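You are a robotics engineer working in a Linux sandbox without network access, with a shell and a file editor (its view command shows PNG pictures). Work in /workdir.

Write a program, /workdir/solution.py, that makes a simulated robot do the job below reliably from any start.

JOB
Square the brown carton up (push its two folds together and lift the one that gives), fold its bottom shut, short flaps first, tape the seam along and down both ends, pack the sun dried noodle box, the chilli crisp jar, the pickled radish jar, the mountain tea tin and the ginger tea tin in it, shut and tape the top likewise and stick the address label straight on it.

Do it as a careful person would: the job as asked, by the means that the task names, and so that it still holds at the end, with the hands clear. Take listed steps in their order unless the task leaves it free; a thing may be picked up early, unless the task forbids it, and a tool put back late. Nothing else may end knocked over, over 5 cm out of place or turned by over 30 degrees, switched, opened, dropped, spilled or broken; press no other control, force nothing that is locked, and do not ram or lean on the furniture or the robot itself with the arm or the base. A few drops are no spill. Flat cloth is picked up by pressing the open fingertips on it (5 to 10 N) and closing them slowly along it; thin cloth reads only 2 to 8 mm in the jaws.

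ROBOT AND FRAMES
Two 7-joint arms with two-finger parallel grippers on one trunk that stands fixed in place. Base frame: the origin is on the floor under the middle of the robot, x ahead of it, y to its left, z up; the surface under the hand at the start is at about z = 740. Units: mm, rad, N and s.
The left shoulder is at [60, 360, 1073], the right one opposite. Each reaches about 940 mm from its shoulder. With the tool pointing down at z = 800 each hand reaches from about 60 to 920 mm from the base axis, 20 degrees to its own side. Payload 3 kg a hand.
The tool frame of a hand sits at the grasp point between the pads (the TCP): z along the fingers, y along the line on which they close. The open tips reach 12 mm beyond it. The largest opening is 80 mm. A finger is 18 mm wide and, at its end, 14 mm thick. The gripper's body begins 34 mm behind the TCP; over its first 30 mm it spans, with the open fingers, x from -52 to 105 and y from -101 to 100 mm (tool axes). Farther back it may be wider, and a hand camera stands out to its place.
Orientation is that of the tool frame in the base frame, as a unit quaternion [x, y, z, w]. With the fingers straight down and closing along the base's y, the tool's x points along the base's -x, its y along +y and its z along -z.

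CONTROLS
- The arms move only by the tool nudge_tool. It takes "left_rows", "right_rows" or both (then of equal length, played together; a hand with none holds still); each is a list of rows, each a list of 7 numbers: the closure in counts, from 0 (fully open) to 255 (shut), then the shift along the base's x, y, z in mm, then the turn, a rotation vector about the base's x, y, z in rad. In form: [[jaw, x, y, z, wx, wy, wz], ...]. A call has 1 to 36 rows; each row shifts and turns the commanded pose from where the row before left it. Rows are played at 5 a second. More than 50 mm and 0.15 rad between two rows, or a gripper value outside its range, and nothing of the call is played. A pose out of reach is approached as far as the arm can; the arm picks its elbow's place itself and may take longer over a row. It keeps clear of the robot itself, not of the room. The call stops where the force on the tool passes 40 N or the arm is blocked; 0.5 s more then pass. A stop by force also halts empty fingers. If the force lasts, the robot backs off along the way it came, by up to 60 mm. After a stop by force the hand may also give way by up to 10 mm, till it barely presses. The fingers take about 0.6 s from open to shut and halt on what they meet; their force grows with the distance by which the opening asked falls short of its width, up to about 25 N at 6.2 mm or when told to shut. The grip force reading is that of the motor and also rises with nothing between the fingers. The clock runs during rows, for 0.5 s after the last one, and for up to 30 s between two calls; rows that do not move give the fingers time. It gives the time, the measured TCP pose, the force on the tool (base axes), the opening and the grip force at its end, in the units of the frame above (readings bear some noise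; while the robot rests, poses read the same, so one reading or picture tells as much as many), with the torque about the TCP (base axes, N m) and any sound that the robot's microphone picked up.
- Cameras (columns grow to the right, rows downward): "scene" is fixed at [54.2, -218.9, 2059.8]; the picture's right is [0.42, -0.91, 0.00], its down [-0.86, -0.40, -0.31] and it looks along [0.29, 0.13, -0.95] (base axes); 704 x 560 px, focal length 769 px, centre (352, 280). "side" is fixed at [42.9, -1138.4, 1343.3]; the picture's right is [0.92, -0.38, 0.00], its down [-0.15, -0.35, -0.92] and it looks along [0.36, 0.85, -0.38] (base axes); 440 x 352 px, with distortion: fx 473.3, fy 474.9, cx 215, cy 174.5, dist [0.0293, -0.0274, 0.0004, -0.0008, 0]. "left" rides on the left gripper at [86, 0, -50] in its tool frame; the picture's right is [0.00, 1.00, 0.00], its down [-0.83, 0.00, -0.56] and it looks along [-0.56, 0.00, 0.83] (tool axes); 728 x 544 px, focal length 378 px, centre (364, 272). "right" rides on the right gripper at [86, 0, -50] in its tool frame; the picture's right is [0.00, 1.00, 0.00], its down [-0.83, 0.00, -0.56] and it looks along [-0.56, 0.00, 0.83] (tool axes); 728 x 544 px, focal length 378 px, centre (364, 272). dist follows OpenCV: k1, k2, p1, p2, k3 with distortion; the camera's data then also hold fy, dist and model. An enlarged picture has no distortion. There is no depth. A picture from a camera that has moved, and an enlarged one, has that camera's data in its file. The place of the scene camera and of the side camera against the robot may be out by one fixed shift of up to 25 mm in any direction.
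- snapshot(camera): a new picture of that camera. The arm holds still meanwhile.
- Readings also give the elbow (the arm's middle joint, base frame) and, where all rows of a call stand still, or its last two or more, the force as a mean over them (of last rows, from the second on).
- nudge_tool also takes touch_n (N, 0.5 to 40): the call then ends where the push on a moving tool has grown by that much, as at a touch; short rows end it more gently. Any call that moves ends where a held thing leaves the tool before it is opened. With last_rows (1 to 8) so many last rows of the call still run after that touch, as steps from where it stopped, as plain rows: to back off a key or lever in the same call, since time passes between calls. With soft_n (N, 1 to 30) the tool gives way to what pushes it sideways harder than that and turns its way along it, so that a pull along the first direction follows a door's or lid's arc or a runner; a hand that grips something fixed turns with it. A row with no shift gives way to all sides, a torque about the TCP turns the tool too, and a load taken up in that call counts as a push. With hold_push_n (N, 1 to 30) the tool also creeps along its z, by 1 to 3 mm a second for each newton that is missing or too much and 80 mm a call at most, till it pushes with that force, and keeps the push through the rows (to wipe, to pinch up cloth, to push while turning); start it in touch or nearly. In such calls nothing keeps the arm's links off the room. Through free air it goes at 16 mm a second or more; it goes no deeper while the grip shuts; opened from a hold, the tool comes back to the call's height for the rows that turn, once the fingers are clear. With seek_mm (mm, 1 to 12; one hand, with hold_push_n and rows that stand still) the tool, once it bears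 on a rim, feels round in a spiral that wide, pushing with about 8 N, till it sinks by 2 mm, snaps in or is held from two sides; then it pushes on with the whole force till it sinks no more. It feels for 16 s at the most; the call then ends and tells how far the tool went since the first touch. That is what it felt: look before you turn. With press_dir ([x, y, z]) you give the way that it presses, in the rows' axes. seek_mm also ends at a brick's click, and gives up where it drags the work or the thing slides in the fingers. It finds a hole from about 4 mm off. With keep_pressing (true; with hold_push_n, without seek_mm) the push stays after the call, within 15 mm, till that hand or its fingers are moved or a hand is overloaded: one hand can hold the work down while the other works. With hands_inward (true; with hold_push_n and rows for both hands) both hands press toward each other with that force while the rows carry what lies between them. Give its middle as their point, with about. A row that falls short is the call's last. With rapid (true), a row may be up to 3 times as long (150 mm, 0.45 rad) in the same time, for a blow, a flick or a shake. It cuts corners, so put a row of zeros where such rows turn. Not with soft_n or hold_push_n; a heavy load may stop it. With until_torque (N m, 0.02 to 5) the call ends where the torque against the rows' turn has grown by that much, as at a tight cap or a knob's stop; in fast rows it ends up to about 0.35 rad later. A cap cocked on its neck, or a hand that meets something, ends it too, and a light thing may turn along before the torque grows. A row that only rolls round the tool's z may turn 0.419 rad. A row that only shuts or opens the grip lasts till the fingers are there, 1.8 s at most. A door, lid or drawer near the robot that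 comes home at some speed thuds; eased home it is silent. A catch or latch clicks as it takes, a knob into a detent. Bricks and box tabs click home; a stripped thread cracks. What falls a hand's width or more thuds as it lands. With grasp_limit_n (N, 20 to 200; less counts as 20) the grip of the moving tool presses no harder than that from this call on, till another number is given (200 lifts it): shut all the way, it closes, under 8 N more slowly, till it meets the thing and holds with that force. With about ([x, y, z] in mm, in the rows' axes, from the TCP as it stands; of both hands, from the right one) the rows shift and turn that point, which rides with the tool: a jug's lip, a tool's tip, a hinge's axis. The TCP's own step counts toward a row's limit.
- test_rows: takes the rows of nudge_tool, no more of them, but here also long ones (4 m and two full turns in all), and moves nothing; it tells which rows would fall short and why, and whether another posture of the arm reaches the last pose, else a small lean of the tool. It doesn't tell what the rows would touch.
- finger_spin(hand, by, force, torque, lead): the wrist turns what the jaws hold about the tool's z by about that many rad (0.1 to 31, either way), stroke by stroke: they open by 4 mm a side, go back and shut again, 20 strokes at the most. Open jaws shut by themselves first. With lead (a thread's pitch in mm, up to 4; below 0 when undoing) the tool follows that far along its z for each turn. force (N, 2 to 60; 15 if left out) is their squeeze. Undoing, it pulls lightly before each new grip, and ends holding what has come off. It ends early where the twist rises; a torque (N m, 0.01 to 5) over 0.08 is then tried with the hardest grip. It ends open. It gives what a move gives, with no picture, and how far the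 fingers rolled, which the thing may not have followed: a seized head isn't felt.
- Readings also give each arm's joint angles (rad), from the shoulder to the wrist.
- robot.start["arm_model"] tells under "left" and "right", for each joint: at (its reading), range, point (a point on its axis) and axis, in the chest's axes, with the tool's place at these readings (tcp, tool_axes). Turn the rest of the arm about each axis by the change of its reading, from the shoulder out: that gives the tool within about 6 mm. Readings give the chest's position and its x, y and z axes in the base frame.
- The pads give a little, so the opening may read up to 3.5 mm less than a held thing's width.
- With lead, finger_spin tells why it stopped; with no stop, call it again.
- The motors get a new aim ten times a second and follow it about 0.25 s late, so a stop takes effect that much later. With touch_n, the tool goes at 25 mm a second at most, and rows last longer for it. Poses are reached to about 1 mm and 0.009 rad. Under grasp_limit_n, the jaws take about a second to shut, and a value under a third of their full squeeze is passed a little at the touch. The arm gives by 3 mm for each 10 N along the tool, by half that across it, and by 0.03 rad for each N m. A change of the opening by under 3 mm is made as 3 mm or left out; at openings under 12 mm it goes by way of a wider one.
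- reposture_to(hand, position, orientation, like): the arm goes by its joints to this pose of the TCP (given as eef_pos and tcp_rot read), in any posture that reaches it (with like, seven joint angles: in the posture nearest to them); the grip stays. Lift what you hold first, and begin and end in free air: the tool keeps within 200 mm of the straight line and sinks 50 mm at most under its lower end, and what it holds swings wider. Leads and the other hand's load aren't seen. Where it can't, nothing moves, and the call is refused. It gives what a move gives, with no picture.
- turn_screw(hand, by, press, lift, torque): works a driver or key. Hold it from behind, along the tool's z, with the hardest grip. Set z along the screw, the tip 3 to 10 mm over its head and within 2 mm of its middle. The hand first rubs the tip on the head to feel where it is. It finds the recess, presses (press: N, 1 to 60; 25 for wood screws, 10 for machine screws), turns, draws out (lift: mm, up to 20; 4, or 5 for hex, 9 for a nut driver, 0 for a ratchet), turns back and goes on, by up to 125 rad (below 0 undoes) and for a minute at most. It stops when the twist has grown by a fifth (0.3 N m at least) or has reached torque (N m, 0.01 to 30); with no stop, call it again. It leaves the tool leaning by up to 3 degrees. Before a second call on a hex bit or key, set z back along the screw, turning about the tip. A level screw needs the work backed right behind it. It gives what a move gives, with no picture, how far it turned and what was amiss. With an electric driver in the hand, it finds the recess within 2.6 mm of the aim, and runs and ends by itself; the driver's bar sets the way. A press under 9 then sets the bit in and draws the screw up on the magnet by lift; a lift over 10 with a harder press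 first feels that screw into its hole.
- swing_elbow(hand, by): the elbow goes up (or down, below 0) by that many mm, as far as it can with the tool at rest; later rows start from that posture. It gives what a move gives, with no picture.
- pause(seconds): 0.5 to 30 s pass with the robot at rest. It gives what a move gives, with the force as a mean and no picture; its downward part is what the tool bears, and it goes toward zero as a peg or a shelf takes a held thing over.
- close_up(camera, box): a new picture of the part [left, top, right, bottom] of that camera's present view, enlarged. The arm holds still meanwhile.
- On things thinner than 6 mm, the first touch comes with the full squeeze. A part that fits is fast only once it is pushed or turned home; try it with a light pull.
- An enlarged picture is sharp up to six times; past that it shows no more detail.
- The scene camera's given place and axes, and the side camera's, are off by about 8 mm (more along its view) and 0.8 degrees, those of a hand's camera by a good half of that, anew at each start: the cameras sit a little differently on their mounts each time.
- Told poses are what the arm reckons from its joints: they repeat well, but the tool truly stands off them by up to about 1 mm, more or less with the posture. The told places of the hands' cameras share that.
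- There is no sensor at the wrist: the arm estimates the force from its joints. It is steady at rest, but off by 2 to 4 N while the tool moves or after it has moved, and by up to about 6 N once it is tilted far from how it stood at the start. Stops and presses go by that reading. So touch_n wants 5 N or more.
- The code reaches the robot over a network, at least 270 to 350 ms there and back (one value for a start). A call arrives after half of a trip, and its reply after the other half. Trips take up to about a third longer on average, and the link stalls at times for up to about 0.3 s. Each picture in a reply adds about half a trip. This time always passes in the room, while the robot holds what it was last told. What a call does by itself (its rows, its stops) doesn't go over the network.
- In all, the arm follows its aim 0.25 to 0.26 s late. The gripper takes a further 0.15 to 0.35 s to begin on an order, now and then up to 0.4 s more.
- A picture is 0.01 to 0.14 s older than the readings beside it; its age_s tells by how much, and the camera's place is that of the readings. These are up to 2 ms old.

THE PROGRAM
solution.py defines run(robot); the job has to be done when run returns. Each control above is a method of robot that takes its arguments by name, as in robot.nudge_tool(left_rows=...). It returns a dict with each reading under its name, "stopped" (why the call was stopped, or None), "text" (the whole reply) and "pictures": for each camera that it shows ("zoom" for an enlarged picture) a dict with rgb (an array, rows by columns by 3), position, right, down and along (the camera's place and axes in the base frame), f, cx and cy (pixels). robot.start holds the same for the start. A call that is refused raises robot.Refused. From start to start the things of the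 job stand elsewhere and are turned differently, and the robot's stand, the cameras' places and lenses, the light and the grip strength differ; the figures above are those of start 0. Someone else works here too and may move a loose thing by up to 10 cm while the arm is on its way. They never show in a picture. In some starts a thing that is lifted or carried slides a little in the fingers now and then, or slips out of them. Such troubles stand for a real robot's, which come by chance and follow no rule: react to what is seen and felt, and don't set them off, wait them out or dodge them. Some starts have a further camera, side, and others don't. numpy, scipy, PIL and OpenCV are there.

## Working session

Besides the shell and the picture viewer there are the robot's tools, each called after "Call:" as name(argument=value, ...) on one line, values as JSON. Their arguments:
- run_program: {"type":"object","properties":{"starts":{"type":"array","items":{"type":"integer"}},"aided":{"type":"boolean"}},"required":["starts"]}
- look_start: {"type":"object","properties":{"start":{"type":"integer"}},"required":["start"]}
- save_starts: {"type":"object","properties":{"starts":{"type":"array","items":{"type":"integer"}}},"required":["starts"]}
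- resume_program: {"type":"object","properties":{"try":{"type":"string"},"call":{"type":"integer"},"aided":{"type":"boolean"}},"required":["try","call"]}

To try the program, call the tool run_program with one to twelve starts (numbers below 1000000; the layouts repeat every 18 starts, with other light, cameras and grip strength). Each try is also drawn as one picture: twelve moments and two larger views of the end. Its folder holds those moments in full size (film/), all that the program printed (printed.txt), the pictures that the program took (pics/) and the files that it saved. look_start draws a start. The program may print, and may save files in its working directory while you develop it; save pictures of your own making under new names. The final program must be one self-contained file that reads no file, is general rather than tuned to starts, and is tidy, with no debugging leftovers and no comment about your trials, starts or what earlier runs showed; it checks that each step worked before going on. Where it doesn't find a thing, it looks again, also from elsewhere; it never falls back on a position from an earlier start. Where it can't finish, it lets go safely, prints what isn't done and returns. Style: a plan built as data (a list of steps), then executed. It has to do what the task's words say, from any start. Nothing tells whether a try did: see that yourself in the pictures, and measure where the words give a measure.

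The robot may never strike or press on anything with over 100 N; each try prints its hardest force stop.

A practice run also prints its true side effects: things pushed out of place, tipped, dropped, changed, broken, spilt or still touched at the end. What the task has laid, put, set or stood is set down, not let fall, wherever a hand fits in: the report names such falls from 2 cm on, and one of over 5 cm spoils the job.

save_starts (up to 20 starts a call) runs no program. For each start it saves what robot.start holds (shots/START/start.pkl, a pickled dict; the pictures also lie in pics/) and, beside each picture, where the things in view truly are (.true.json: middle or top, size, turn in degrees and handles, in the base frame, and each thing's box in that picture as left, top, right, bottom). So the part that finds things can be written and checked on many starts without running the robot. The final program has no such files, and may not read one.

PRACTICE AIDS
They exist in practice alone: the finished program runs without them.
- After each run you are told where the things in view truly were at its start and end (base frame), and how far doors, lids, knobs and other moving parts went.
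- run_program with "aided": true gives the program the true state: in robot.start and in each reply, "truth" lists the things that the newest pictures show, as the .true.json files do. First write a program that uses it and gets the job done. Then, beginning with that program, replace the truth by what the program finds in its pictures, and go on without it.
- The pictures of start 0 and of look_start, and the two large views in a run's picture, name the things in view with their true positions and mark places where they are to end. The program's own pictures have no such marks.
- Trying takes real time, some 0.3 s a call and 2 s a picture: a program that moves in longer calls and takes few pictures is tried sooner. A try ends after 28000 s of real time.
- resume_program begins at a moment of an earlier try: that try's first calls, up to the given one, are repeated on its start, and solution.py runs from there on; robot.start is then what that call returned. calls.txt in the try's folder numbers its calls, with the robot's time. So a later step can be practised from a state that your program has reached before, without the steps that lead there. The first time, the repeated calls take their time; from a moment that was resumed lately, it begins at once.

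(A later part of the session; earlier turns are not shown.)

View /workdir/pics/m.png

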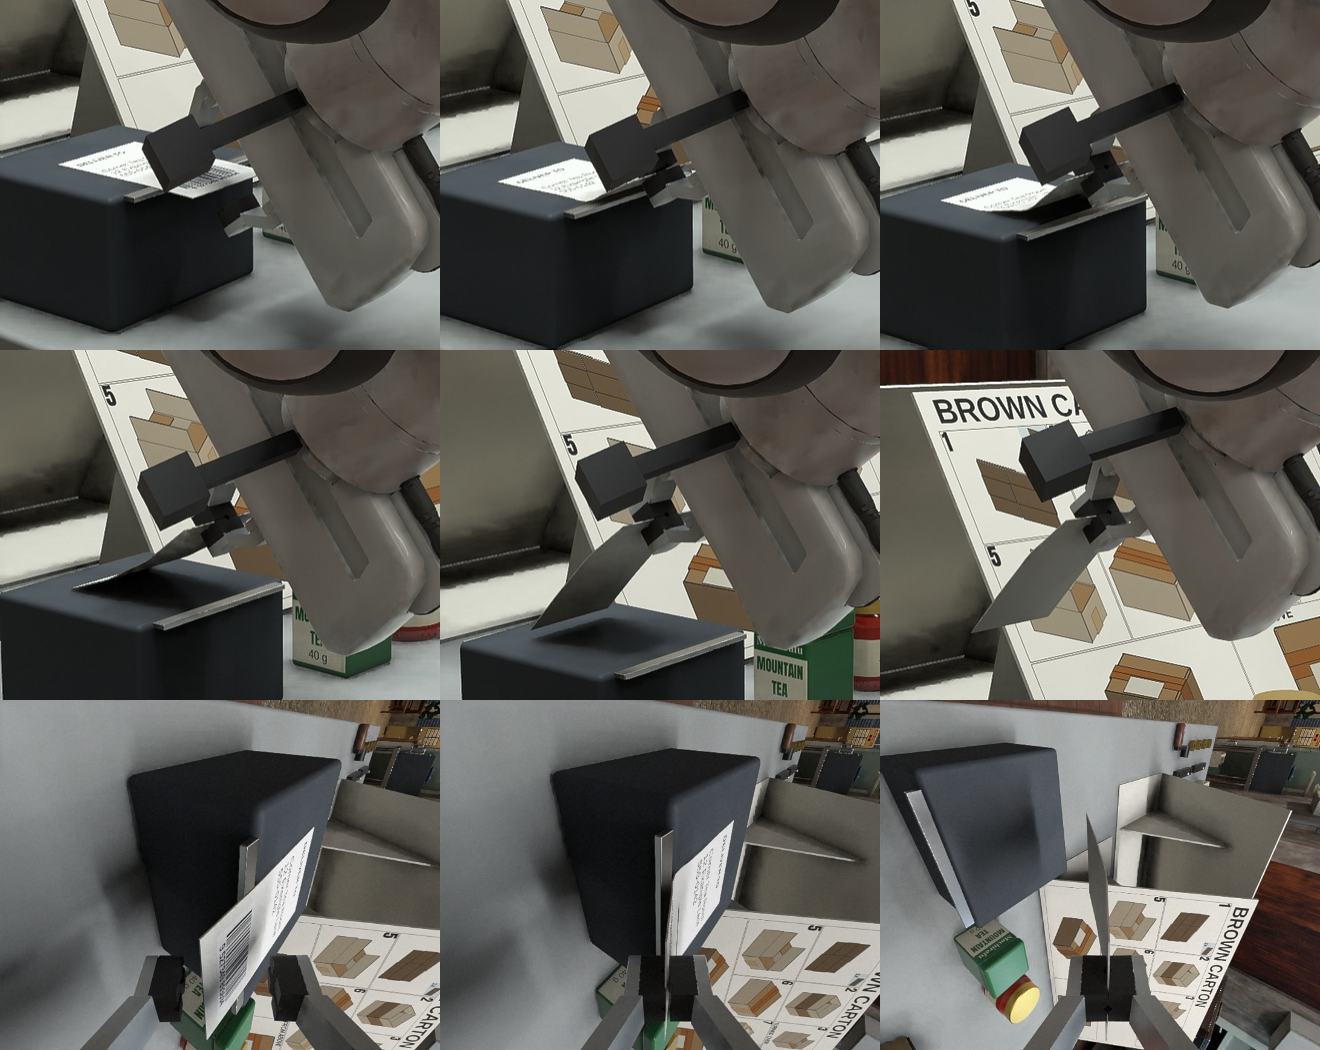

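```bash
cd /workdir; wc -l src/*.py; cat src/a_core.py src/b_arm.py
```

```text
  141 src/a_core.py
   93 src/b_arm.py
  268 src/c_rig.py
  283 src/d_eye.py
  301 src/e_carton.py
  233 src/g_job.py
  344 src/h_steps.py
   24 src/i_run.py
  123 src/z_dev.py
 1810 total
"""Sets up a flat carton, packs it, tapes it and labels it with two arms. Units: mm, N, degrees."""
import math
from itertools import takewhile
from typing import NamedTuple

import cv2
import numpy as np
from scipy.spatial.transform import Rotation

X, Y, Z = np.eye(3)
HANDS = ('left', 'right')
OTHER = {'left': 'right', 'right': 'left'}
SIDE = {'left': 1, 'right': -1}
TABLE = 740.0
HIGH = 1090.0                       # height at which the hands travel


class Trouble(Exception):
    """A step did not work."""


class OutOfReach(Trouble):
    """The arms have no way to do something, and did not try."""


# ---------------------------------------------------------------- geometry

def vec(*values):
    return np.array(values, float)


def unit(v):
    return np.asarray(v, float) / np.linalg.norm(v)


def cos_sin(angle):
    return math.cos(math.radians(angle)), math.sin(math.radians(angle))


def shift(x=0.0, y=0.0, z=0.0):
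    T = np.eye(4)
    T[:3, 3] = x, y, z
    return T


def turn(axis, angle):
    T = np.eye(4)
    T[:3, :3] = Rotation.from_rotvec(unit(axis) * math.radians(angle)).as_matrix()
    return T


def stand(x, y, yaw, z=TABLE):
    return shift(x, y, z) @ turn(Z, yaw)


def axes(z, x):
    """The orientation whose z axis is z and whose x axis is nearest to x."""
    z = unit(z)
    x = unit(x - z * np.dot(x, z))
    T = np.eye(4)
    T[:3, :3] = np.column_stack([x, np.cross(z, x), z])
    return T


def touch(place, orientation, part=(0, 0, 0)):
    """The tool pose that brings the tool's point `part` to `place`."""
    return shift(*place) @ orientation @ shift(*-vec(*part))


def apply(T, points):
    return np.asarray(points, float) @ T[..., :3, :3].swapaxes(-1, -2) + (T[:3, 3] if T.ndim == 2 else T[..., None, :3, 3])


def yaw_of(T):
    return math.degrees(math.atan2(T[1, 0], T[0, 0]))


def wrap(angle, period=360):
    return (angle + period / 2) % period - period / 2


def raised(T, height=HIGH):
    return shift(z=max(0, height - T[2, 3])) @ T


def difference(a, b):
    return b[:3, 3] - a[:3, 3], Rotation.from_matrix(b[:3, :3] @ a[:3, :3].T).as_rotvec()


def distance(a, b):
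    """How far apart two poses are, with 100 mm for each radian."""
    move, spin = difference(a, b)
    return np.linalg.norm(move) + 100 * np.linalg.norm(spin)


def blend(a, b, share):
    move, spin = difference(a, b)
    T = shift(*(a[:3, 3] + move * share))
    T[:3, :3] = Rotation.from_rotvec(spin * share).as_matrix() @ a[:3, :3]
    return T


def row_count(a, b, step, spin_step):
    move, spin = difference(a, b)
    return max(1, math.ceil(max(np.linalg.norm(move) / step, np.linalg.norm(spin) / spin_step) - 1e-6))


def filled(ways, step, spin_step):
    """Equally long lists of poses for each hand, with poses between them so that no step is longer than given."""
    out = {hand: [way[0]] for hand, way in ways.items()}
    for goals in list(zip(*ways.values()))[1:]:
        starts = [way[-1] for way in out.values()]
        n = max(row_count(a, b, step, spin_step) for a, b in zip(starts, goals))
        for way, a, b in zip(out.values(), starts, goals):
            way += [blend(a, b, k / n) for k in range(1, n + 1)]
    return out


DOWN = axes(-Z, -X)                 # fingers down, closing along y, camera toward the robot


def box_distance(box, centres, radii=0):
    """Distances from spheres to a box, given as (pose, half sizes), or a drum, given as (pose, (radius, half height))."""
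    local = apply(np.linalg.inv(box[0]), centres)
    if len(box[1]) == 2:
        local = np.stack([np.hypot(local[..., 0], local[..., 1]), local[..., 2]], -1)
    outside = np.abs(local) - box[1]
    return np.linalg.norm(np.maximum(outside, 0), axis=-1) + np.minimum(outside.max(-1), 0) - radii


def cloud(box):
    """Spheres (rows of centre and radius) that stand in for a box or a drum."""
    pose, half = box
    if len(half) == 2:
        return np.array([[*apply(pose, (0, 0, z)), half[0]] for z in (-half[1] / 2, half[1] / 2)])
    grid = np.stack(np.meshgrid(*[np.linspace(-h, h, int(h / 12) + 2) for h in half]), -1).reshape(-1, 3)
    return np.c_[apply(pose, grid), np.zeros(len(grid))]


def gap(boxes, spheres):
    return min([box_distance(box, spheres[:, :3], spheres[:, 3]).min() for box in boxes], default=np.inf)


# ---------------------------------------------------------------- the arms' kinematics and outline

def beads(a, b, radius, count):
    return [np.r_[vec(*a) + (vec(*b) - vec(*a)) * t, radius] for t in np.linspace(0, 1, count)]


HAND_BODY = np.array(beads((0, -80, -54), (0, 80, -54), 21, 9) + beads((0, -76, -78), (0, 76, -78), 25, 7)
                     + beads((-38, 0, -55), (-38, 0, -68), 17, 2) + beads((96, 0, -57), (104, 0, -61), 20, 2)
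                     + beads((0, 0, -219), (0, 0, -137), 45, 3) + [[58, 0, -125, 28]])
LINK_BEADS = 21                     # the first spheres of an outline belong to the links, the rest to the hand


def fingers(opening):
    return [bead for side in (-1, 1) for bead in beads((0, side * (opening / 2 + 6), 4), (0, side * (opening / 2 + 12), -26), 9, 3)]


class Arm:
    """Works on whole batches of joint vectors."""

    def __init__(self, model, chest):
        self.zero, self.limits = np.array(model['at']), np.array(model['range'])
        self.axis = np.array([unit(a) for a in model['axis']])
        self.shoulder = np.add(model['point'][0], chest)
        self.link = np.diff(np.vstack([model['point'], model['tcp']]), axis=0)
        self.tool = Rotation.from_matrix(np.array(model['tool_axes']).T).as_matrix()
        self.cross = np.array([np.cross(np.eye(3), a) for a in self.axis])
        self.cross2 = self.cross @ self.cross

    def forward(self, q):
        """Gives the tool's place and orientation and each joint's place and axis."""
        angle = (q - self.zero)[..., None, None]
        joint = np.eye(3) + np.sin(angle) * self.cross + (1 - np.cos(angle)) * self.cross2
        R, places, directions = np.eye(3), [np.broadcast_to(self.shoulder, q.shape[:-1] + (3,))], []
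        for i in range(7):
            R = R @ joint[..., i, :, :]
            directions.append(R @ self.axis[i])
            places.append(places[-1] + R @ self.link[i])
        return places[-1], R @ self.tool, np.stack(places[:-1], -2), np.stack(directions, -2)

    def solve(self, q, pose, rounds):
        middle, half = self.limits.mean(1), np.ptp(self.limits, axis=1) / 2
        for k in range(rounds + 1):
            p, R, places, directions = self.forward(q)
            error = np.concatenate([(pose[..., :3, 3] - p) / 300,
                                    Rotation.from_matrix(pose[..., :3, :3] @ R.swapaxes(1, 2)).as_rotvec()], -1)
            if k == rounds:
                return q, 300 * np.linalg.norm(error, axis=1)
            J = np.concatenate([np.cross(directions, p[:, None] - places) / 300, directions], -1)
            W = np.clip(1.02 - ((q - middle) / half) ** 6, 0.02, 1)[..., None] * J
            dq = (W @ np.linalg.solve(J.swapaxes(1, 2) @ W + 1e-4 * np.eye(6), error[..., None]))[..., 0]
            q = np.clip(q + dq * np.minimum(1, 0.4 / (np.abs(dq).max(1, keepdims=True) + 1e-9)), *self.limits.T)

    def follow(self, q, poses):
        """Joint paths along the poses from each of q, and how far (rad) they stay from limits and singular postures."""
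        path, margin = [], np.inf
        for k in range(poses.shape[-3]):
            before = q
            q, error = self.solve(q, poses[..., k, :, :], 3 if k else 25)
            free = np.minimum(q - self.limits[:, 0], self.limits[:, 1] - q).min(-1)
            free = np.minimum(free, np.minimum(np.abs(q[:, 5]) + 0.1, q[:, 3] - 0.5))
            if k:
                free = np.minimum(free, 0.9 - np.abs(q - before).max(-1))
            margin = np.minimum(margin, free - np.maximum(error - 0.5, 0) / 10)
            path.append(q)
        return np.stack(path, 1), margin

    def outline(self, q, load):
        """Spheres (centres, radii) round the links, the hand and what it holds."""
        p, R, places, directions = self.forward(q)
        elbow, wrist, a4, a5, a6 = places[..., 3, :], places[..., 4, :], *np.moveaxis(directions[..., 3:6, :], -2, 0)
        fore = a5 * np.sign((a5 * (wrist - elbow)).sum(-1, keepdims=True))
        links = [(places[..., 0, :], places[..., 2, :], 62, 5), (elbow - 45 * a4, elbow + 45 * a4, 60, 3),
                 (wrist - 354 * fore, wrist - 234 * fore, 57, 3),
                 (wrist - 194 * fore + 45 * a6, wrist - 64 * fore + 82 * a6, 40, 4),
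                 (wrist - 5 * a6, wrist + 82 * a6, 48, 3), (wrist, p - 207 * R[..., 2], 46, 3)]
        hand = np.vstack([HAND_BODY, *load])
        centres = np.stack([a + (b - a) * t for a, b, _, n in links for t in np.linspace(0, 1, n)], -2)
        centres = np.concatenate([centres, p[..., None, :] + hand[:, :3] @ R.swapaxes(-1, -2)], -2)
        return centres, np.r_[[r for _, _, r, n in links for _ in range(n)], hand[:, 3]]

    def seeds(self, count):
        low, high = vec(-1, -0.5, -0.8, 1.2, -2.4, 0.6, -3.0), vec(1, 0.8, 0.8, 2.6, 2.4, 2.2, 1.6)
        return np.random.default_rng(0).uniform(low, high, (count, 7))


def arm_room(a, b):
    """A score for the room between two outlines. The hands may come nearer to each other than the links."""
    gaps = np.linalg.norm(a[0][..., :, None, :] - b[0][..., None, :, :], axis=-1) - a[1][:, None] - b[1]
    hands = gaps[..., LINK_BEADS:, LINK_BEADS:].min((-1, -2))
    links = np.minimum(gaps[..., :LINK_BEADS, :].min((-1, -2)), gaps[..., :LINK_BEADS].min((-1, -2)))
    return np.minimum(hands / 40, links / 150)
```

```bash
cd /workdir; cat src/c_rig.py
```

```text
# ---------------------------------------------------------------- moving

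GENTLE, FIRM = 20, 200                # limits of the grip


class Move(NamedTuple):
    ways: dict                      # for one or both hands, equally long lists of poses or of (pose, opening)
    step: float = 45                # the longest row
    width: tuple = None             # the openings between which the jaws must then hold something
    sound: str = None               # what must be heard during it
    touch: float = None             # the force at which it ends early
    guard: float = None             # the force at which it has met something and fails
    push: float = None              # the force with which the fingers bear down during it
    squeeze: float = None           # the hardest grip from here on
    wait: float = 0                 # seconds to hold still afterwards
    slack: float = 0                # by how much the arm may fall short of its end
    joints: dict = {}               # the postures in which hands begin, if they have to travel here first


def go(hand, *points, **options):
    return Move({hand: points}, **options)


def both(place, *values, **options):
    """A move of both hands through place(hand, value) for each value."""
    return Move({hand: [place(hand, value) for value in values] for hand in HANDS}, **options)


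def pose_of(point):
    return point[0] if isinstance(point, tuple) else point


def strokes(moves):
    """Equally long lists of the poses through which the moves lead each hand."""
    now = {hand: pose_of(way[0]) for move in moves[::-1] for hand, way in move.ways.items()}
    ways = {hand: [] for move in moves for hand in move.ways}
    for move in moves:
        count = len(next(iter(move.ways.values())))
        for k in range(count - 1, -1, -3)[::-1]:
            now.update({hand: pose_of(way[k]) for hand, way in move.ways.items()})
            for hand in ways:
                ways[hand].append(now[hand])
    return {hand: [pose_of(next(m.ways[hand][0] for m in moves if hand in m.ways))] + way for hand, way in ways.items()}


def sweep(moves, loads={}):
    """Spheres that fill the room through which the moves lead the hands and what they hold."""
    tracks, bodies = {}, {}
    for move in moves:
        for hand, way in move.ways.items():
            for point in way:
                if isinstance(point, tuple) or hand not in bodies:
                    bodies[hand] = np.vstack([HAND_BODY, fingers(point[1] if isinstance(point, tuple) else 0),
                                              *loads.get(hand, ())])
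                tracks.setdefault(hand, []).append(np.c_[apply(pose_of(point), bodies[hand][:, :3]), bodies[hand][:, 3]])
    return np.vstack([np.linspace(a, b, int(np.abs(b - a).max() / 15) + 2)[1:].reshape(-1, 4)
                      for track in tracks.values() for a, b in zip(track[:1] + track, track)])


PARKED = {hand: shift(310, 550 * SIDE[hand], HIGH + 80) @ DOWN for hand in HANDS}
PARKED_JOINTS = vec(0, -0.9, 0, 2.7, 0, 1.4, 0)
WORK = ('table', 'flat', 'carton')


class Rig:
    """The robot, with the poses and openings that its hands were last told."""

    def __init__(self, robot):
        self.robot, self.now = robot, robot.start
        self.arms = {h: Arm(robot.start['arm_model'][h], robot.start['chest position']) for h in HANDS}
        self.aim = {h: self.pose(h) for h in HANDS}
        self.jaws = {h: 80 for h in HANDS}
        self.loads = {}                             # spheres round what a hand holds
        self.busy = None                            # the hand that must stay where it is
        self.things = {'table': [(shift(z=TABLE - 500), (3000, 3000, 510))],       # boxes that the arms avoid
                       'trunk': [(shift(-360), (200, 150, 3000))]
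                       + [(shift(50, 360 * SIDE[h], 640), (85, 85, 300)) for h in HANDS]}

    def pose(self, hand):
        T = shift(*self.now[hand + '_eef_pos'])
        T[:3, :3] = Rotation.from_quat(self.now[hand + '_tcp_rot']).as_matrix()
        return T

    def joints(self, hand):
        return np.array(self.now[hand + '_joint angles'])

    def force(self, hand):
        return np.array(self.now[hand + '_force'])

    def width(self, hand):
        return self.now[hand + '_grip_width']

    def outline(self, hand, joints=None):
        return self.arms[hand].outline(self.joints(hand) if joints is None else joints, self.loads.get(hand, ()))

    def boxes(self, without=()):
        return [box for name, boxes in self.things.items() if name not in without for box in boxes]

    def nudge(self, move):
        """Plays one move. False if it ended at a touch."""
        rows, aim = {h: [] for h in move.ways}, dict(self.aim)
        for points in zip(*move.ways.values()):
            goals = {}
            for hand, point in zip(rows, points):
                goals[hand], self.jaws[hand] = point if isinstance(point, tuple) else (point, self.jaws[hand])
                if move.push:
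                    goals[hand] = shift(z=aim[hand][2, 3] - goals[hand][2, 3]) @ goals[hand]
            n = max(row_count(aim[h], goals[h], move.step, 0.14) for h in rows)
            for hand in rows:
                closure = round(255 * (1 - self.jaws[hand] / 80))
                rows[hand] += [[closure] + (np.concatenate(difference(aim[hand], goals[hand])) / n).tolist()] * n
            aim.update(goals)
        forces = {'touch_n': move.touch or move.guard, 'hold_push_n': move.push, 'grasp_limit_n': move.squeeze}
        options = {name: force for name, force in forces.items() if force}
        heard, stop = '', None
        for first in range(0, max(map(len, rows.values())), 36):
            self.now = self.robot.nudge_tool(**{h + '_rows': rows[h][first:first + 36] for h in rows}, **options)
            heard += ''.join(line for line in self.now['text'].splitlines() if line.startswith('heard'))
            stop = self.now['stopped'] or next((why for why in ('out of reach', 'other arm') if why in self.now['text']), None)
            if stop:
                break
        self.aim = {h: self.pose(h) for h in HANDS} if stop or move.push else aim
        near = not self.now['stopped'] and all(distance(self.aim[h], aim[h]) < move.slack for h in rows)
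        if stop and not near and not (move.touch and 'as much as was asked' in stop):
            raise Trouble(stop)
        if move.width and not all(move.width[0] < self.width(h) < move.width[1] for h in rows):
            raise Trouble('the jaws do not hold what they should')
        if move.sound and move.sound not in heard:
            raise Trouble('no %s was heard' % move.sound)
        if move.wait:
            self.now = self.robot.pause(seconds=move.wait)
        return not stop

    def rehearse(self, moves):
        """Asks the robot whether its arms can follow the moves from where they are."""
        ways = strokes([Move({hand: [self.aim[hand]] for hand in strokes(moves)})] + moves)
        while len(next(iter(ways.values()))) > 37:
            detours = [[distance(a, b) + distance(b, c) - distance(a, c) for a, b, c in zip(way, way[1:], way[2:])]
                       for way in ways.values()]
            for way in ways.values():
                del way[1 + np.argmin(np.sum(detours, axis=0))]
        verdict = self.robot.test_rows(**{hand + '_rows': [[0, *np.concatenate(difference(a, b)).tolist()]
                                                           for a, b in zip(way, way[1:])] for hand, way in ways.items()})['text']
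        if 'fall short' in verdict:
            raise OutOfReach(verdict)

    def rise(self, hand):
        if self.aim[hand][2, 3] < HIGH - 60:
            self.nudge(go(hand, raised(self.aim[hand])))

    def route(self, hand, goal, other):
        """A way through free air to these joint angles, past the other arm's outline: (score, joint angles on it)."""
        arm, here = self.arms[hand], self.joints(hand)
        for spread, count in ((0, 1), (0.35, 60), (0.7, 200)):
            via = (here + goal) / 2 + np.random.default_rng(0).normal(0, spread, (count, 7))
            via = np.clip(via, *(arm.limits + [0.15, -0.15]).T)
            paths = np.concatenate([np.linspace(here, via, 9, axis=1)[:, 1:], np.linspace(via, goal, 9, axis=1)[:, 1:]], 1)
            room = np.minimum(self.room(hand, paths[:, :-1], True), arm_room(self.outline(hand, paths[:, :-1]), other).min(1))
            score = np.minimum(room, 0.6) - 0.02 * np.abs(np.diff(paths, axis=1)).sum((1, 2)) + 0.02 * np.abs(goal - here).sum()
            if score.max() > 0.45:
                break
        return score.max(), paths[np.argmax(score)]

    def travel(self, hand, pose, goal):
        """Goes to the pose, which the joint angles `goal` reach, in hops that keep the arm on a clear route."""
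        score, path = self.route(hand, goal, self.outline(OTHER[hand]))
        if score < 0:
            raise OutOfReach('no clear way for the %s arm' % hand)
        for k, joints in enumerate(path):
            last = k == len(path) - 1
            corner = k == 7 and not np.allclose(2 * joints, path[6] + path[8])
            if last or corner or np.abs(path[k + 1] - self.joints(hand)).max() > 0.9:
                place, R = (pose[:3, 3], pose[:3, :3]) if last else self.arms[hand].forward(joints)[:2]
                try:
                    self.now = self.robot.reposture_to(hand=hand, position=place.tolist(), like=joints.tolist(),
                                                       orientation=Rotation.from_matrix(R).as_quat().tolist())
                except self.robot.Refused as refusal:
                    if last:
                        raise OutOfReach(str(refusal))
                self.aim[hand] = self.pose(hand)
                if self.now['stopped']:
                    raise Trouble(self.now['stopped'])

    def park(self, hand):
        self.rise(hand)
        if np.linalg.norm(difference(self.aim[hand], PARKED[hand])[0]) > 10:
            self.travel(hand, PARKED[hand], self.arms[hand].solve(PARKED_JOINTS[None], PARKED[hand], 20)[0][0])

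    def room(self, hand, paths, carried=False):
        """A score for the room that joint paths leave between the things and the links, or the whole arm."""
        centres, radii = self.outline(hand, paths)
        count = None if carried else LINK_BEADS
        gaps = np.min([box_distance(box, centres[..., :count, :], radii[:count]).min(1) for box in self.boxes()], axis=0)
        return (gaps / np.where(np.arange(gaps.shape[1]) < LINK_BEADS, 100, 60)).min(1)

    def postures(self, hand, stroke):
        """The best few distinct joint paths along the stroke, and their scores: over 0 is feasible, 0.6 is easy."""
        arm = self.arms[hand]
        paths, margin = arm.follow(np.vstack([self.joints(hand), arm.seeds(39 * (hand != self.busy))]), np.array(stroke))
        twist = 0.03 * np.abs(paths[..., [0, 2]]).max(1).sum(1) + 0.015 * np.abs(paths[..., 4]).max(1)
        good = np.argsort(-margin)[:max(1, (margin > 0).sum())]
        paths, score = paths[good], np.minimum(margin[good], 0.6)
        score = np.minimum(score, self.room(hand, paths)) + 0.05 - twist[good]
        keep = []
        for i in np.argsort(-score):
            if len(keep) < 6 and all(np.abs(paths[i, 0] - paths[k, 0]).max() > 0.3 for k in keep):
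                keep.append(i)
        return paths[keep], score[keep]

    def rate(self, moves, touching=WORK, floor=-np.inf):
        """The score of the moves and the joint angles to begin them with. Gives up on scores under `floor`."""
        clear, options = (gap(self.boxes(touching), sweep(moves, self.loads)) - 2) / 40, {}
        if clear <= floor:
            return clear, None
        for hand, stroke in filled(strokes(moves), 70, 0.3).items():
            paths, scores = options[hand] = self.postures(hand, stroke)
            if scores[0] <= floor:
                return scores[0], None
        if len(options) == 1:
            if OTHER[hand] == self.busy:
                scores = np.minimum(scores, arm_room(self.outline(hand, paths), self.outline(self.busy)).min(1))
            return min(clear, scores.max()), {hand: paths[np.argmax(scores), 0]}
        first = list(takewhile(lambda move: list(move.ways) == list(moves[0].ways)[:1], moves))
        alone = len(*filled(strokes(first), 70, 0.3).values()) - 1 if first else 0
        (left, left_scores), (right, right_scores) = options['left'], options['right']
        room = arm_room(self.outline('left', left[:, None, alone::2]), self.outline('right', right[None, :, alone::2]))
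        room, scores = room.min(-1), np.minimum.outer(left_scores, right_scores)
        score = np.minimum(scores, room)
        i, k = np.unravel_index(np.argmax(score + 0.05 * (room + np.add.outer(left_scores, right_scores))), score.shape)
        return min(clear, score[i, k]), {'left': left[i, 0], 'right': right[k, 0]}

    def choose(self, variants, touching=WORK, floor=-np.inf, enough=0.35):
        """Of several lists of moves, the best one: (score, index, joint angles)."""
        best = floor, None, None
        for index, moves in enumerate(variants):
            score, joints = self.rate(moves, touching, best[0])
            if score > best[0]:
                best = score, index, joints
            if best[0] >= enough:
                break
        return best

    def prepare(self, variants, touching=WORK):
        """The best variant's index and moves. The first move of each hand tells the posture to travel into."""
        _, index, joints = self.choose(variants, touching, 0)
        if index is None:
            raise OutOfReach('the arms cannot reach their work')
        joints.pop(self.busy, None)
        return index, [move._replace(joints={h: joints.pop(h) for h in move.ways if h in joints}) for move in variants[index]]

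    def play(self, moves):
        waiting = {hand for move in moves for hand in move.joints}
        for k, move in enumerate(moves):
            for hand, joints in move.joints.items():
                other = OTHER[hand]
                self.rise(hand)
                if other != self.busy and (other in waiting or all(other not in m.ways for m in moves)):
                    self.park(other)
                self.travel(hand, pose_of(move.ways[hand][0]), joints)
                waiting.remove(hand)
                if not waiting and len(moves) > k + 2:
                    self.rehearse(moves[k:])
            self.nudge(move)

    def perform(self, variants, touching=WORK):
        self.play(self.prepare(variants, touching)[1])
```

```bash
cd /workdir; cat src/d_eye.py
```

```text
# ---------------------------------------------------------------- seeing

def block(low, high):
    """The corners of a box."""
    return np.array([(x, y, z) for x in (low[0], high[0]) for y in (low[1], high[1]) for z in (low[2], high[2])], float)


def drum(radius, low, high):
    return np.array([(*np.multiply(radius, cos_sin(a)), z) for a in range(0, 360, 15) for z in (low, high)])


def ramp(values, zero, one):
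    return np.clip((values - zero) / (one - zero), 0, 1)


def tint(red, yellow, spread):
    """How near a pixel's tone (redness, yellowness, brightness; the table's is 0) comes to this colour."""
    return lambda tone: ramp(np.hypot(tone[..., 0] - red, tone[..., 1] - yellow), spread * 1.5, spread * 0.5)


def either(*colours):
    return lambda tone: np.max([colour(tone) for colour in colours], axis=0)


class View:
    """A picture of a hand's camera, taken with the jaws open."""

    def __init__(self, hand, picture):
        self.hand, self.focal, self.centre = hand, picture['f'], vec(picture['cx'] - 0.5, picture['cy'] - 0.5)
        self.pose = shift(*picture['position'])
        self.pose[:3, :3] = np.column_stack([picture['right'], picture['down'], picture['along']])
        red, green, blue = np.log(cv2.GaussianBlur(np.float32(picture['rgb']), (0, 0), 0.7) + 4).transpose(2, 0, 1)
        tone = np.dstack([red - green, green - blue, green])
        rows, columns = np.indices(green.shape)
        self.open = np.float32((rows < self.centre[1] + 0.27 * self.focal) | (abs(columns - self.centre[0]) < 0.32 * self.focal))
        grey = tone[(np.abs(tone[..., :2]).max(-1) < 0.14) & (green > 4.4) & (self.open > 0)]
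        grey = grey[grey[:, :2].sum(1) < np.percentile(grey[:, :2].sum(1), 70)] if len(grey) > 99 else vec(0, 0, 5)[None]
        self.tone = tone - np.float32(np.median(grey, axis=0))

    def project(self, points, mount):
        """`mount` is how the camera sits off its told place: a shift and a rotation vector in degrees."""
        seen = apply(np.linalg.inv(self.pose), points) - mount[:3]
        seen = seen - np.cross(np.radians(mount[3:]), seen)
        return self.centre + self.focal * seen[..., :2] / np.maximum(seen[..., 2:], 20)


def sample(image, pixels):
    return cv2.remap(image, np.float32(np.clip(pixels, -9, 9999)), None, cv2.INTER_LINEAR)


def outline_points(parts):
    """Points on the outline of convex parts in a picture: weights on their corners, and outward normals."""
    corners, cover = np.vstack(parts), np.zeros((1400, 1600), np.uint8)
    weights, normals, first = [], [], 0
    for part in parts:
        hull = cv2.convexHull(np.float32(part), returnPoints=False).ravel() + first
        cv2.fillConvexPoly(cover, np.int32(np.round((corners[hull] + 400) * 8)), 1, shift=3)
        for a, b in zip(hull, np.roll(hull, -1)):
            edge = corners[b] - corners[a]
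            count = int(np.clip(np.linalg.norm(edge) / 4 + 0.5, 0, 200))
            for share in (np.arange(count) + 0.5) / max(count, 1):
                weights.append(np.bincount([a, b], [1 - share, share], len(corners)))
                normals.append(unit([edge[1], -edge[0]]))
        first += len(part)
    weights, normals = np.reshape(weights, (-1, len(corners))), np.reshape(normals, (-1, 2))
    column, row = np.clip(np.int32(weights @ corners + 2.5 * normals + 400.5), 0, [1599, 1399]).T
    return weights[cover[row, column] == 0], normals[cover[row, column] == 0]


class Sight(NamedTuple):
    values: np.ndarray              # x, y, yaw and what else the shape takes
    support: float                  # the share of the outline at which the pictures show an edge

    @property
    def pose(self):
        return stand(*self.values[:3])


class Eyes:
    """Finds things in the pictures of the hands' cameras."""

    def __init__(self):
        self.mount = {hand: np.zeros(6) for hand in HANDS}

    def chart(self, views, colour, height, frame, size, cell):
        """A grid about the frame on a level plane; for each point its share of the colour and whether it is seen."""
        xs, ys = [np.arange(-half, half + 1, cell) for half in size]
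        points = apply(frame, np.stack(np.broadcast_arrays(xs[:, None], ys[None], height), -1))
        total = count = 0
        for view in views:
            pixels = view.project(points, self.mount[view.hand])
            seen = sample(view.open, pixels)
            total, count = total + seen * sample(np.float32(colour(view.tone)), pixels), count + seen
        return points, np.dstack([total / np.maximum(count, 0.5), np.minimum(count, 1)])

    def spot(self, views, colour, height, patches, rims, frame, size, yaws, cell=3, allowed=None):
        """Where level patches show most of the colour and their rims least: (x, y, yaw, contrast)."""
        def stencil(polygons, yaw):
            mask = np.zeros((2 * reach + 1,) * 2, np.float32)
            for polygon in polygons:
                hull = cv2.convexHull(np.float32(apply(turn(Z, yaw), polygon)[:, 1::-1] / cell + reach))
                cv2.fillConvexPoly(mask, np.int32(hull * 8), 1, shift=3)
            return mask

        def mean(mask):
            sums = cv2.filter2D(chart, -1, mask / mask.sum(), borderType=cv2.BORDER_CONSTANT)
            return sums[..., 0] / (sums[..., 1] + 0.04)

        points, chart = self.chart(views, colour, height, frame, size, cell)
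        reach, best = int(np.linalg.norm(np.vstack(rims)[:, :2], axis=1).max() / cell) + 1, []
        barred = 0 if allowed is None else 2 * ~allowed(points)
        for yaw in yaws:
            inside = stencil(patches, yaw)
            match = mean(inside) - mean(stencil(rims, yaw) * (1 - inside)) - barred
            k = np.unravel_index(match.argmax(), match.shape)
            best.append((*points[k][:2], yaw_of(frame) + yaw, match[k]))
        return vec(*max(best, key=lambda found: found[3]))

    def fit(self, views, colour, shape, guess, doubt, reaches=(10, 6, 4, 2.5, 2.5), calibrate=False):
        """Moves the outline of shape(*further values), stood at x, y and yaw, onto the edges of the colour."""
        def corners(state, view):
            parts = apply(stand(*state[:3]), np.vstack(shape(*state[3:n])))
            return view.project(parts, state[n:].reshape(2, 6)[HANDS.index(view.hand)])

        n, maps = len(guess), [np.float32(colour(view.tone)) for view in views]
        state = prior = np.concatenate([guess, *self.mount.values()])
        doubt = np.r_[doubt, [4, 4, 4, 0.45, 0.45, 0.45] * 2][:n + 12 * calibrate]
        cuts = np.cumsum([len(part) for part in shape(*guess[3:])])[:-1]
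        for reach in reaches:
            slopes, offsets, strengths, whole = [], [], [], 0
            for view, image in zip(views, maps):
                here = corners(state, view)
                weights, normals = outline_points(np.split(here, cuts))
                steps = np.arange(-reach - 2.5, reach + 2.6, 0.5)
                across = (weights @ here)[:, None] + steps[:, None] * normals[:, None]
                seen = sample(view.open, across).min(1) > 0.9 if len(across) else []
                if np.any(seen):
                    whole = max(whole, len(seen))
                    drop = cv2.filter2D(sample(image, across[seen]), -1, vec(1, 1, 1, 1, 1, 0, -1, -1, -1, -1, -1)[None] / 5)
                    best = np.argmax(drop[:, 5:-5] * (1 - 0.3 * np.abs(steps[5:-5]) / reach), axis=1) + 5
                    moved = [corners(state + 0.1 * step, view) - here for step in np.eye(len(state))[:len(doubt)]]
                    slopes.append(np.einsum('pc,kcd,pd->pk', weights[seen], moved, normals[seen], optimize=True) / 0.1)
                    offsets.append(steps[best])
                    strengths.append(drop[np.arange(len(best)), best])
            if not slopes:
                return Sight(state[:n], 0)
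            slopes, offsets, strengths = np.vstack(slopes), np.concatenate(offsets), np.concatenate(strengths)
            change, drift = np.zeros(len(doubt)), (state - prior)[:len(doubt)]
            for scale in (reach, reach / 2, reach / 3, reach / 3):
                weighted = slopes.T * ramp(strengths, 0.2, 0.5) / (1 + ((offsets - slopes @ change) / scale) ** 2) / 4
                change = np.linalg.solve(weighted @ slopes + np.diag(doubt ** -2.0), weighted @ offsets - drift / doubt ** 2)
            state = state + np.r_[change, np.zeros(len(state) - len(doubt))]
        self.mount = dict(zip(HANDS, state[n:].reshape(2, 6)))
        shown = (strengths > 0.3) & (np.abs(offsets - slopes @ change) < 1.6)
        return Sight(state[:n], shown.sum() / max(len(shown), 0.8 * whole))


# ---------------------------------------------------------------- the things, as the cameras see them

def band(channel, zero, one):
    """A colour that grows with a mix of redness, yellowness and brightness."""
    return lambda tone: ramp(tone @ np.float32(channel), zero, one)


def all_of(*colours):
    return lambda tone: np.prod([colour(tone) for colour in colours], axis=0)


def solid(colour):
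    """The colour with the gaps in its print filled."""
    return lambda tone: cv2.morphologyEx(np.float32(colour(tone)), cv2.MORPH_CLOSE, np.ones((21, 21)))


REDNESS, YELLOWNESS, BRIGHTNESS = np.eye(3)
BROWN = tint(0.23, 0.32, 0.17)
RED = all_of(band(REDNESS, 0.35, 0.65), band((-0.15, 1, 0), 0.2, 0.08))
GREEN = band(REDNESS, -0.1, -0.3)
ORANGE = all_of(band(REDNESS, 0.42, 0.55), band(YELLOWNESS, 0.3, 0.45))
GOLD = all_of(band(REDNESS, 0.4, 0.3), band(REDNESS, -0.15, -0.05), either(
    band(YELLOWNESS, 0.4, 0.55), all_of(band(BRIGHTNESS, 0.3, 0.45), band(YELLOWNESS, 0.08, 0.18))))
BLUE = all_of(band((1, 1, 0), -0.25, -0.5), band(YELLOWNESS, -0.08, -0.2))
WHITE = all_of(band(BRIGHTNESS, 0, 0.3), tint(0, 0, 0.12))
GREY = all_of(band(BRIGHTNESS, -0.9, -0.6), tint(0, 0, 0.17))
WARM = band((1, 1, 0), 0.02, 0.09)


class Kind(NamedTuple):
    colour: object
    parts: list                     # convex bodies that show the colour, in the thing's frame on the table
    period: float                   # the turn after which it looks the same
    size: np.ndarray = None         # half sizes
    mark: object = None             # a colour that tells it from other things, if its own does not


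TIN = [block((-21.7, -21.7, 0), (21.7, 21.7, 68))], 90, vec(23.5, 23.5, 34)
JAR = Kind(GOLD, [drum(23, 55, 64)], 10, vec(25, 25, 32))
KINDS = {
    'noodle box': Kind(either(BLUE, tint(0.06, 0.17, 0.09)), [block((-57, -21, 2), (57, 21, 40))], 180, vec(58, 22, 20),
                       solid(BLUE)),
    'chilli jar': JAR, 'radish jar': JAR, 'mountain tin': Kind(GREEN, *TIN), 'ginger tin': Kind(ORANGE, *TIN),
    'gun': Kind(RED, [drum(36.2, 54, 55), block((-187.6, -36.3, 15), (-60.4, -18.3, 44))], 360),
    'label': Kind(WHITE, [block((-50, -31, 75), (50, 31, 75.5))], 180),
    'flat': Kind(BROWN, [np.array([(x, y, z) for x in (-118, 118) for y, z in
                                   ((168.4, 3), (168.4, 4), (30, 10), (-167.2, 13.5), (-167.2, 3))])], 180)}
GOODS = tuple(KINDS)[:5]
ROOM = stand(600, -100, 0), (480, 560)              # where the work may lie: frame and half sizes


def find(eyes, views, name, frame=ROOM[0], size=ROOM[1], allowed=None):
    """Seeks a thing in a part of the table. Of the yaws that look the same it gets the one nearest to the frame's."""
    kind = KINDS[name]
    tops = [part[part[:, 2] > part[:, 2].max() - 11] for part in kind.parts]
    rims = [top + 9 * np.sign(top - top.mean(0)) for top in tops]
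    yaws = np.arange(-kind.period / 2, kind.period / 2, 10 if kind.period <= 90 else 5) if kind.period > 10 else [0]
    guess = eyes.spot(views, kind.mark or kind.colour, np.mean([top[:, 2].mean() for top in tops]), tops, rims,
                      frame, size, yaws, 4 if name in ('flat', 'gun') else 3, allowed)
    best, doubt = Sight(guess[:3], 0), (20, 20, 10 if len(yaws) > 1 else 0.01)
    for offset in (0, 0, 0), (15, 0, 0), (-15, 0, 0), (0, 15, 0), (0, -15, 0), (0, 0, 15), (0, 0, -15):
        if guess[3] > 0.2 and best.support < 0.5 and abs(offset[2]) < kind.period:
            sight = eyes.fit(views, kind.colour, lambda: kind.parts, guess[:3] + offset, doubt, (12, 8, 5, 3, 2.5, 2.5))
            if sight.support > best.support and (allowed is None or allowed(sight.pose[:3, 3])):
                best = sight
    return best


def find_table(eyes, views, flat):
    """Its frame, in the middle of the near edge with x across that edge, and half its width."""
    def slab(half, near=0, far=140):
        return block((near, -half, -3), (far, half, 0))

    guess = eyes.spot(views, either(GREY, BROWN), 0, [slab(365)], [slab(405, -40)], flat, (600, 640), range(-45, 46, 3), 8,
                      lambda points: np.linalg.norm(points - flat[:3, 3], axis=-1) < 330)
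    return eyes.fit(views, GREY, lambda half: [slab(half, 0, 3000)], np.r_[guess[:3], 365], (30, 30, 10, 20), (20, 12, 6, 3))


def find_leaflet(eyes, views, table):
    """The middle of its foot, with x away from the robot."""
    guess = eyes.spot(views, all_of(WARM, GREY), 0, [block((0, -210, 0), (25, 210, 0))], [block((-20, -240, 0), (25, 240, 0))],
                      table @ shift(420), (130, 400), (-2, 0, 2), 3,
                      lambda points: (np.abs(apply(np.linalg.inv(table), points) - (420, -30, 0)) < 90).all(-1))
    plate = np.array([(x, y, z) for x, z in ((3, 0), (14, 30)) for y in (-210, 210)], float)
    return eyes.fit(views, WARM, lambda: [plate], guess[:3], (10, 20, 1), (6, 4, 2.5))


HINGES = [(turn(Z, 90) @ shift(102, 0, 44), 68), (turn(Z, -90) @ shift(102, 0, 44), 68),
          (shift(72, 0, 48), 98), (turn(Z, 180) @ shift(72, 0, 48), 98)]


def standing_boxes(height, *flaps):
    """A carton whose frame is that high over the table, with its left, right, far and near flaps leaning outward."""
    return [(shift(z=height / 2 + 23), (74, 104, height / 2 + 23))] + [
        (shift(z=height) @ hinge @ turn(Y, angle) @ shift(z=35.5), (2, half, 35.5)) for (hinge, half), angle in zip(HINGES, flaps)]


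def standing_parts(height):
    return lambda *flaps: [apply(pose, block(-vec(*half), half)) for pose, half in standing_boxes(height, *flaps)]


def lying_parts(shut):
    """A carton on its side, with its far end shut or open. Its upper wall lies `skew` to the left of the lower."""
    def shape(skew):
        shear = np.array([X, Y, (0, skew / 147, math.sqrt(max(1 - (skew / 140) ** 2, 0.01)))])
        return [part @ shear - skew / 2 * Y for part in parts]

    parts = [block((-46, -103.5, 0), (46, 103.5, 147)), block((-118, -98, 0), (52 if shut else 118, 98, 147)),
             block((-115, -103.5, 8), (46 if shut else 115, 103.5, 139))]
    return shape


def find_carton(eyes, views, shape, guess, doubt):
    """Seeks the carton where it is expected, then all round that place."""
    best = eyes.fit(views, BROWN, shape, guess, doubt, (16, 10, 6, 4, 2.5, 2.5))
    if best.support < 0.6:
        body = shape(*guess[3:])[0]
        rough = eyes.spot(views, BROWN, body[:, 2].mean(), [body], [body + 50 * np.sign(body)], stand(*guess[:3]),
                          (330, 330), [0], 6)
        for yaw in (0, 20, -20, 40, -40):
            start = np.r_[rough[:2], guess[2] + yaw, guess[3:]]
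            sight = eyes.fit(views, BROWN, shape, start, doubt, (40, 30, 20, 14, 10, 6, 4, 2.5, 2.5))
            best = sight if sight.support > best.support else best
    return best
```

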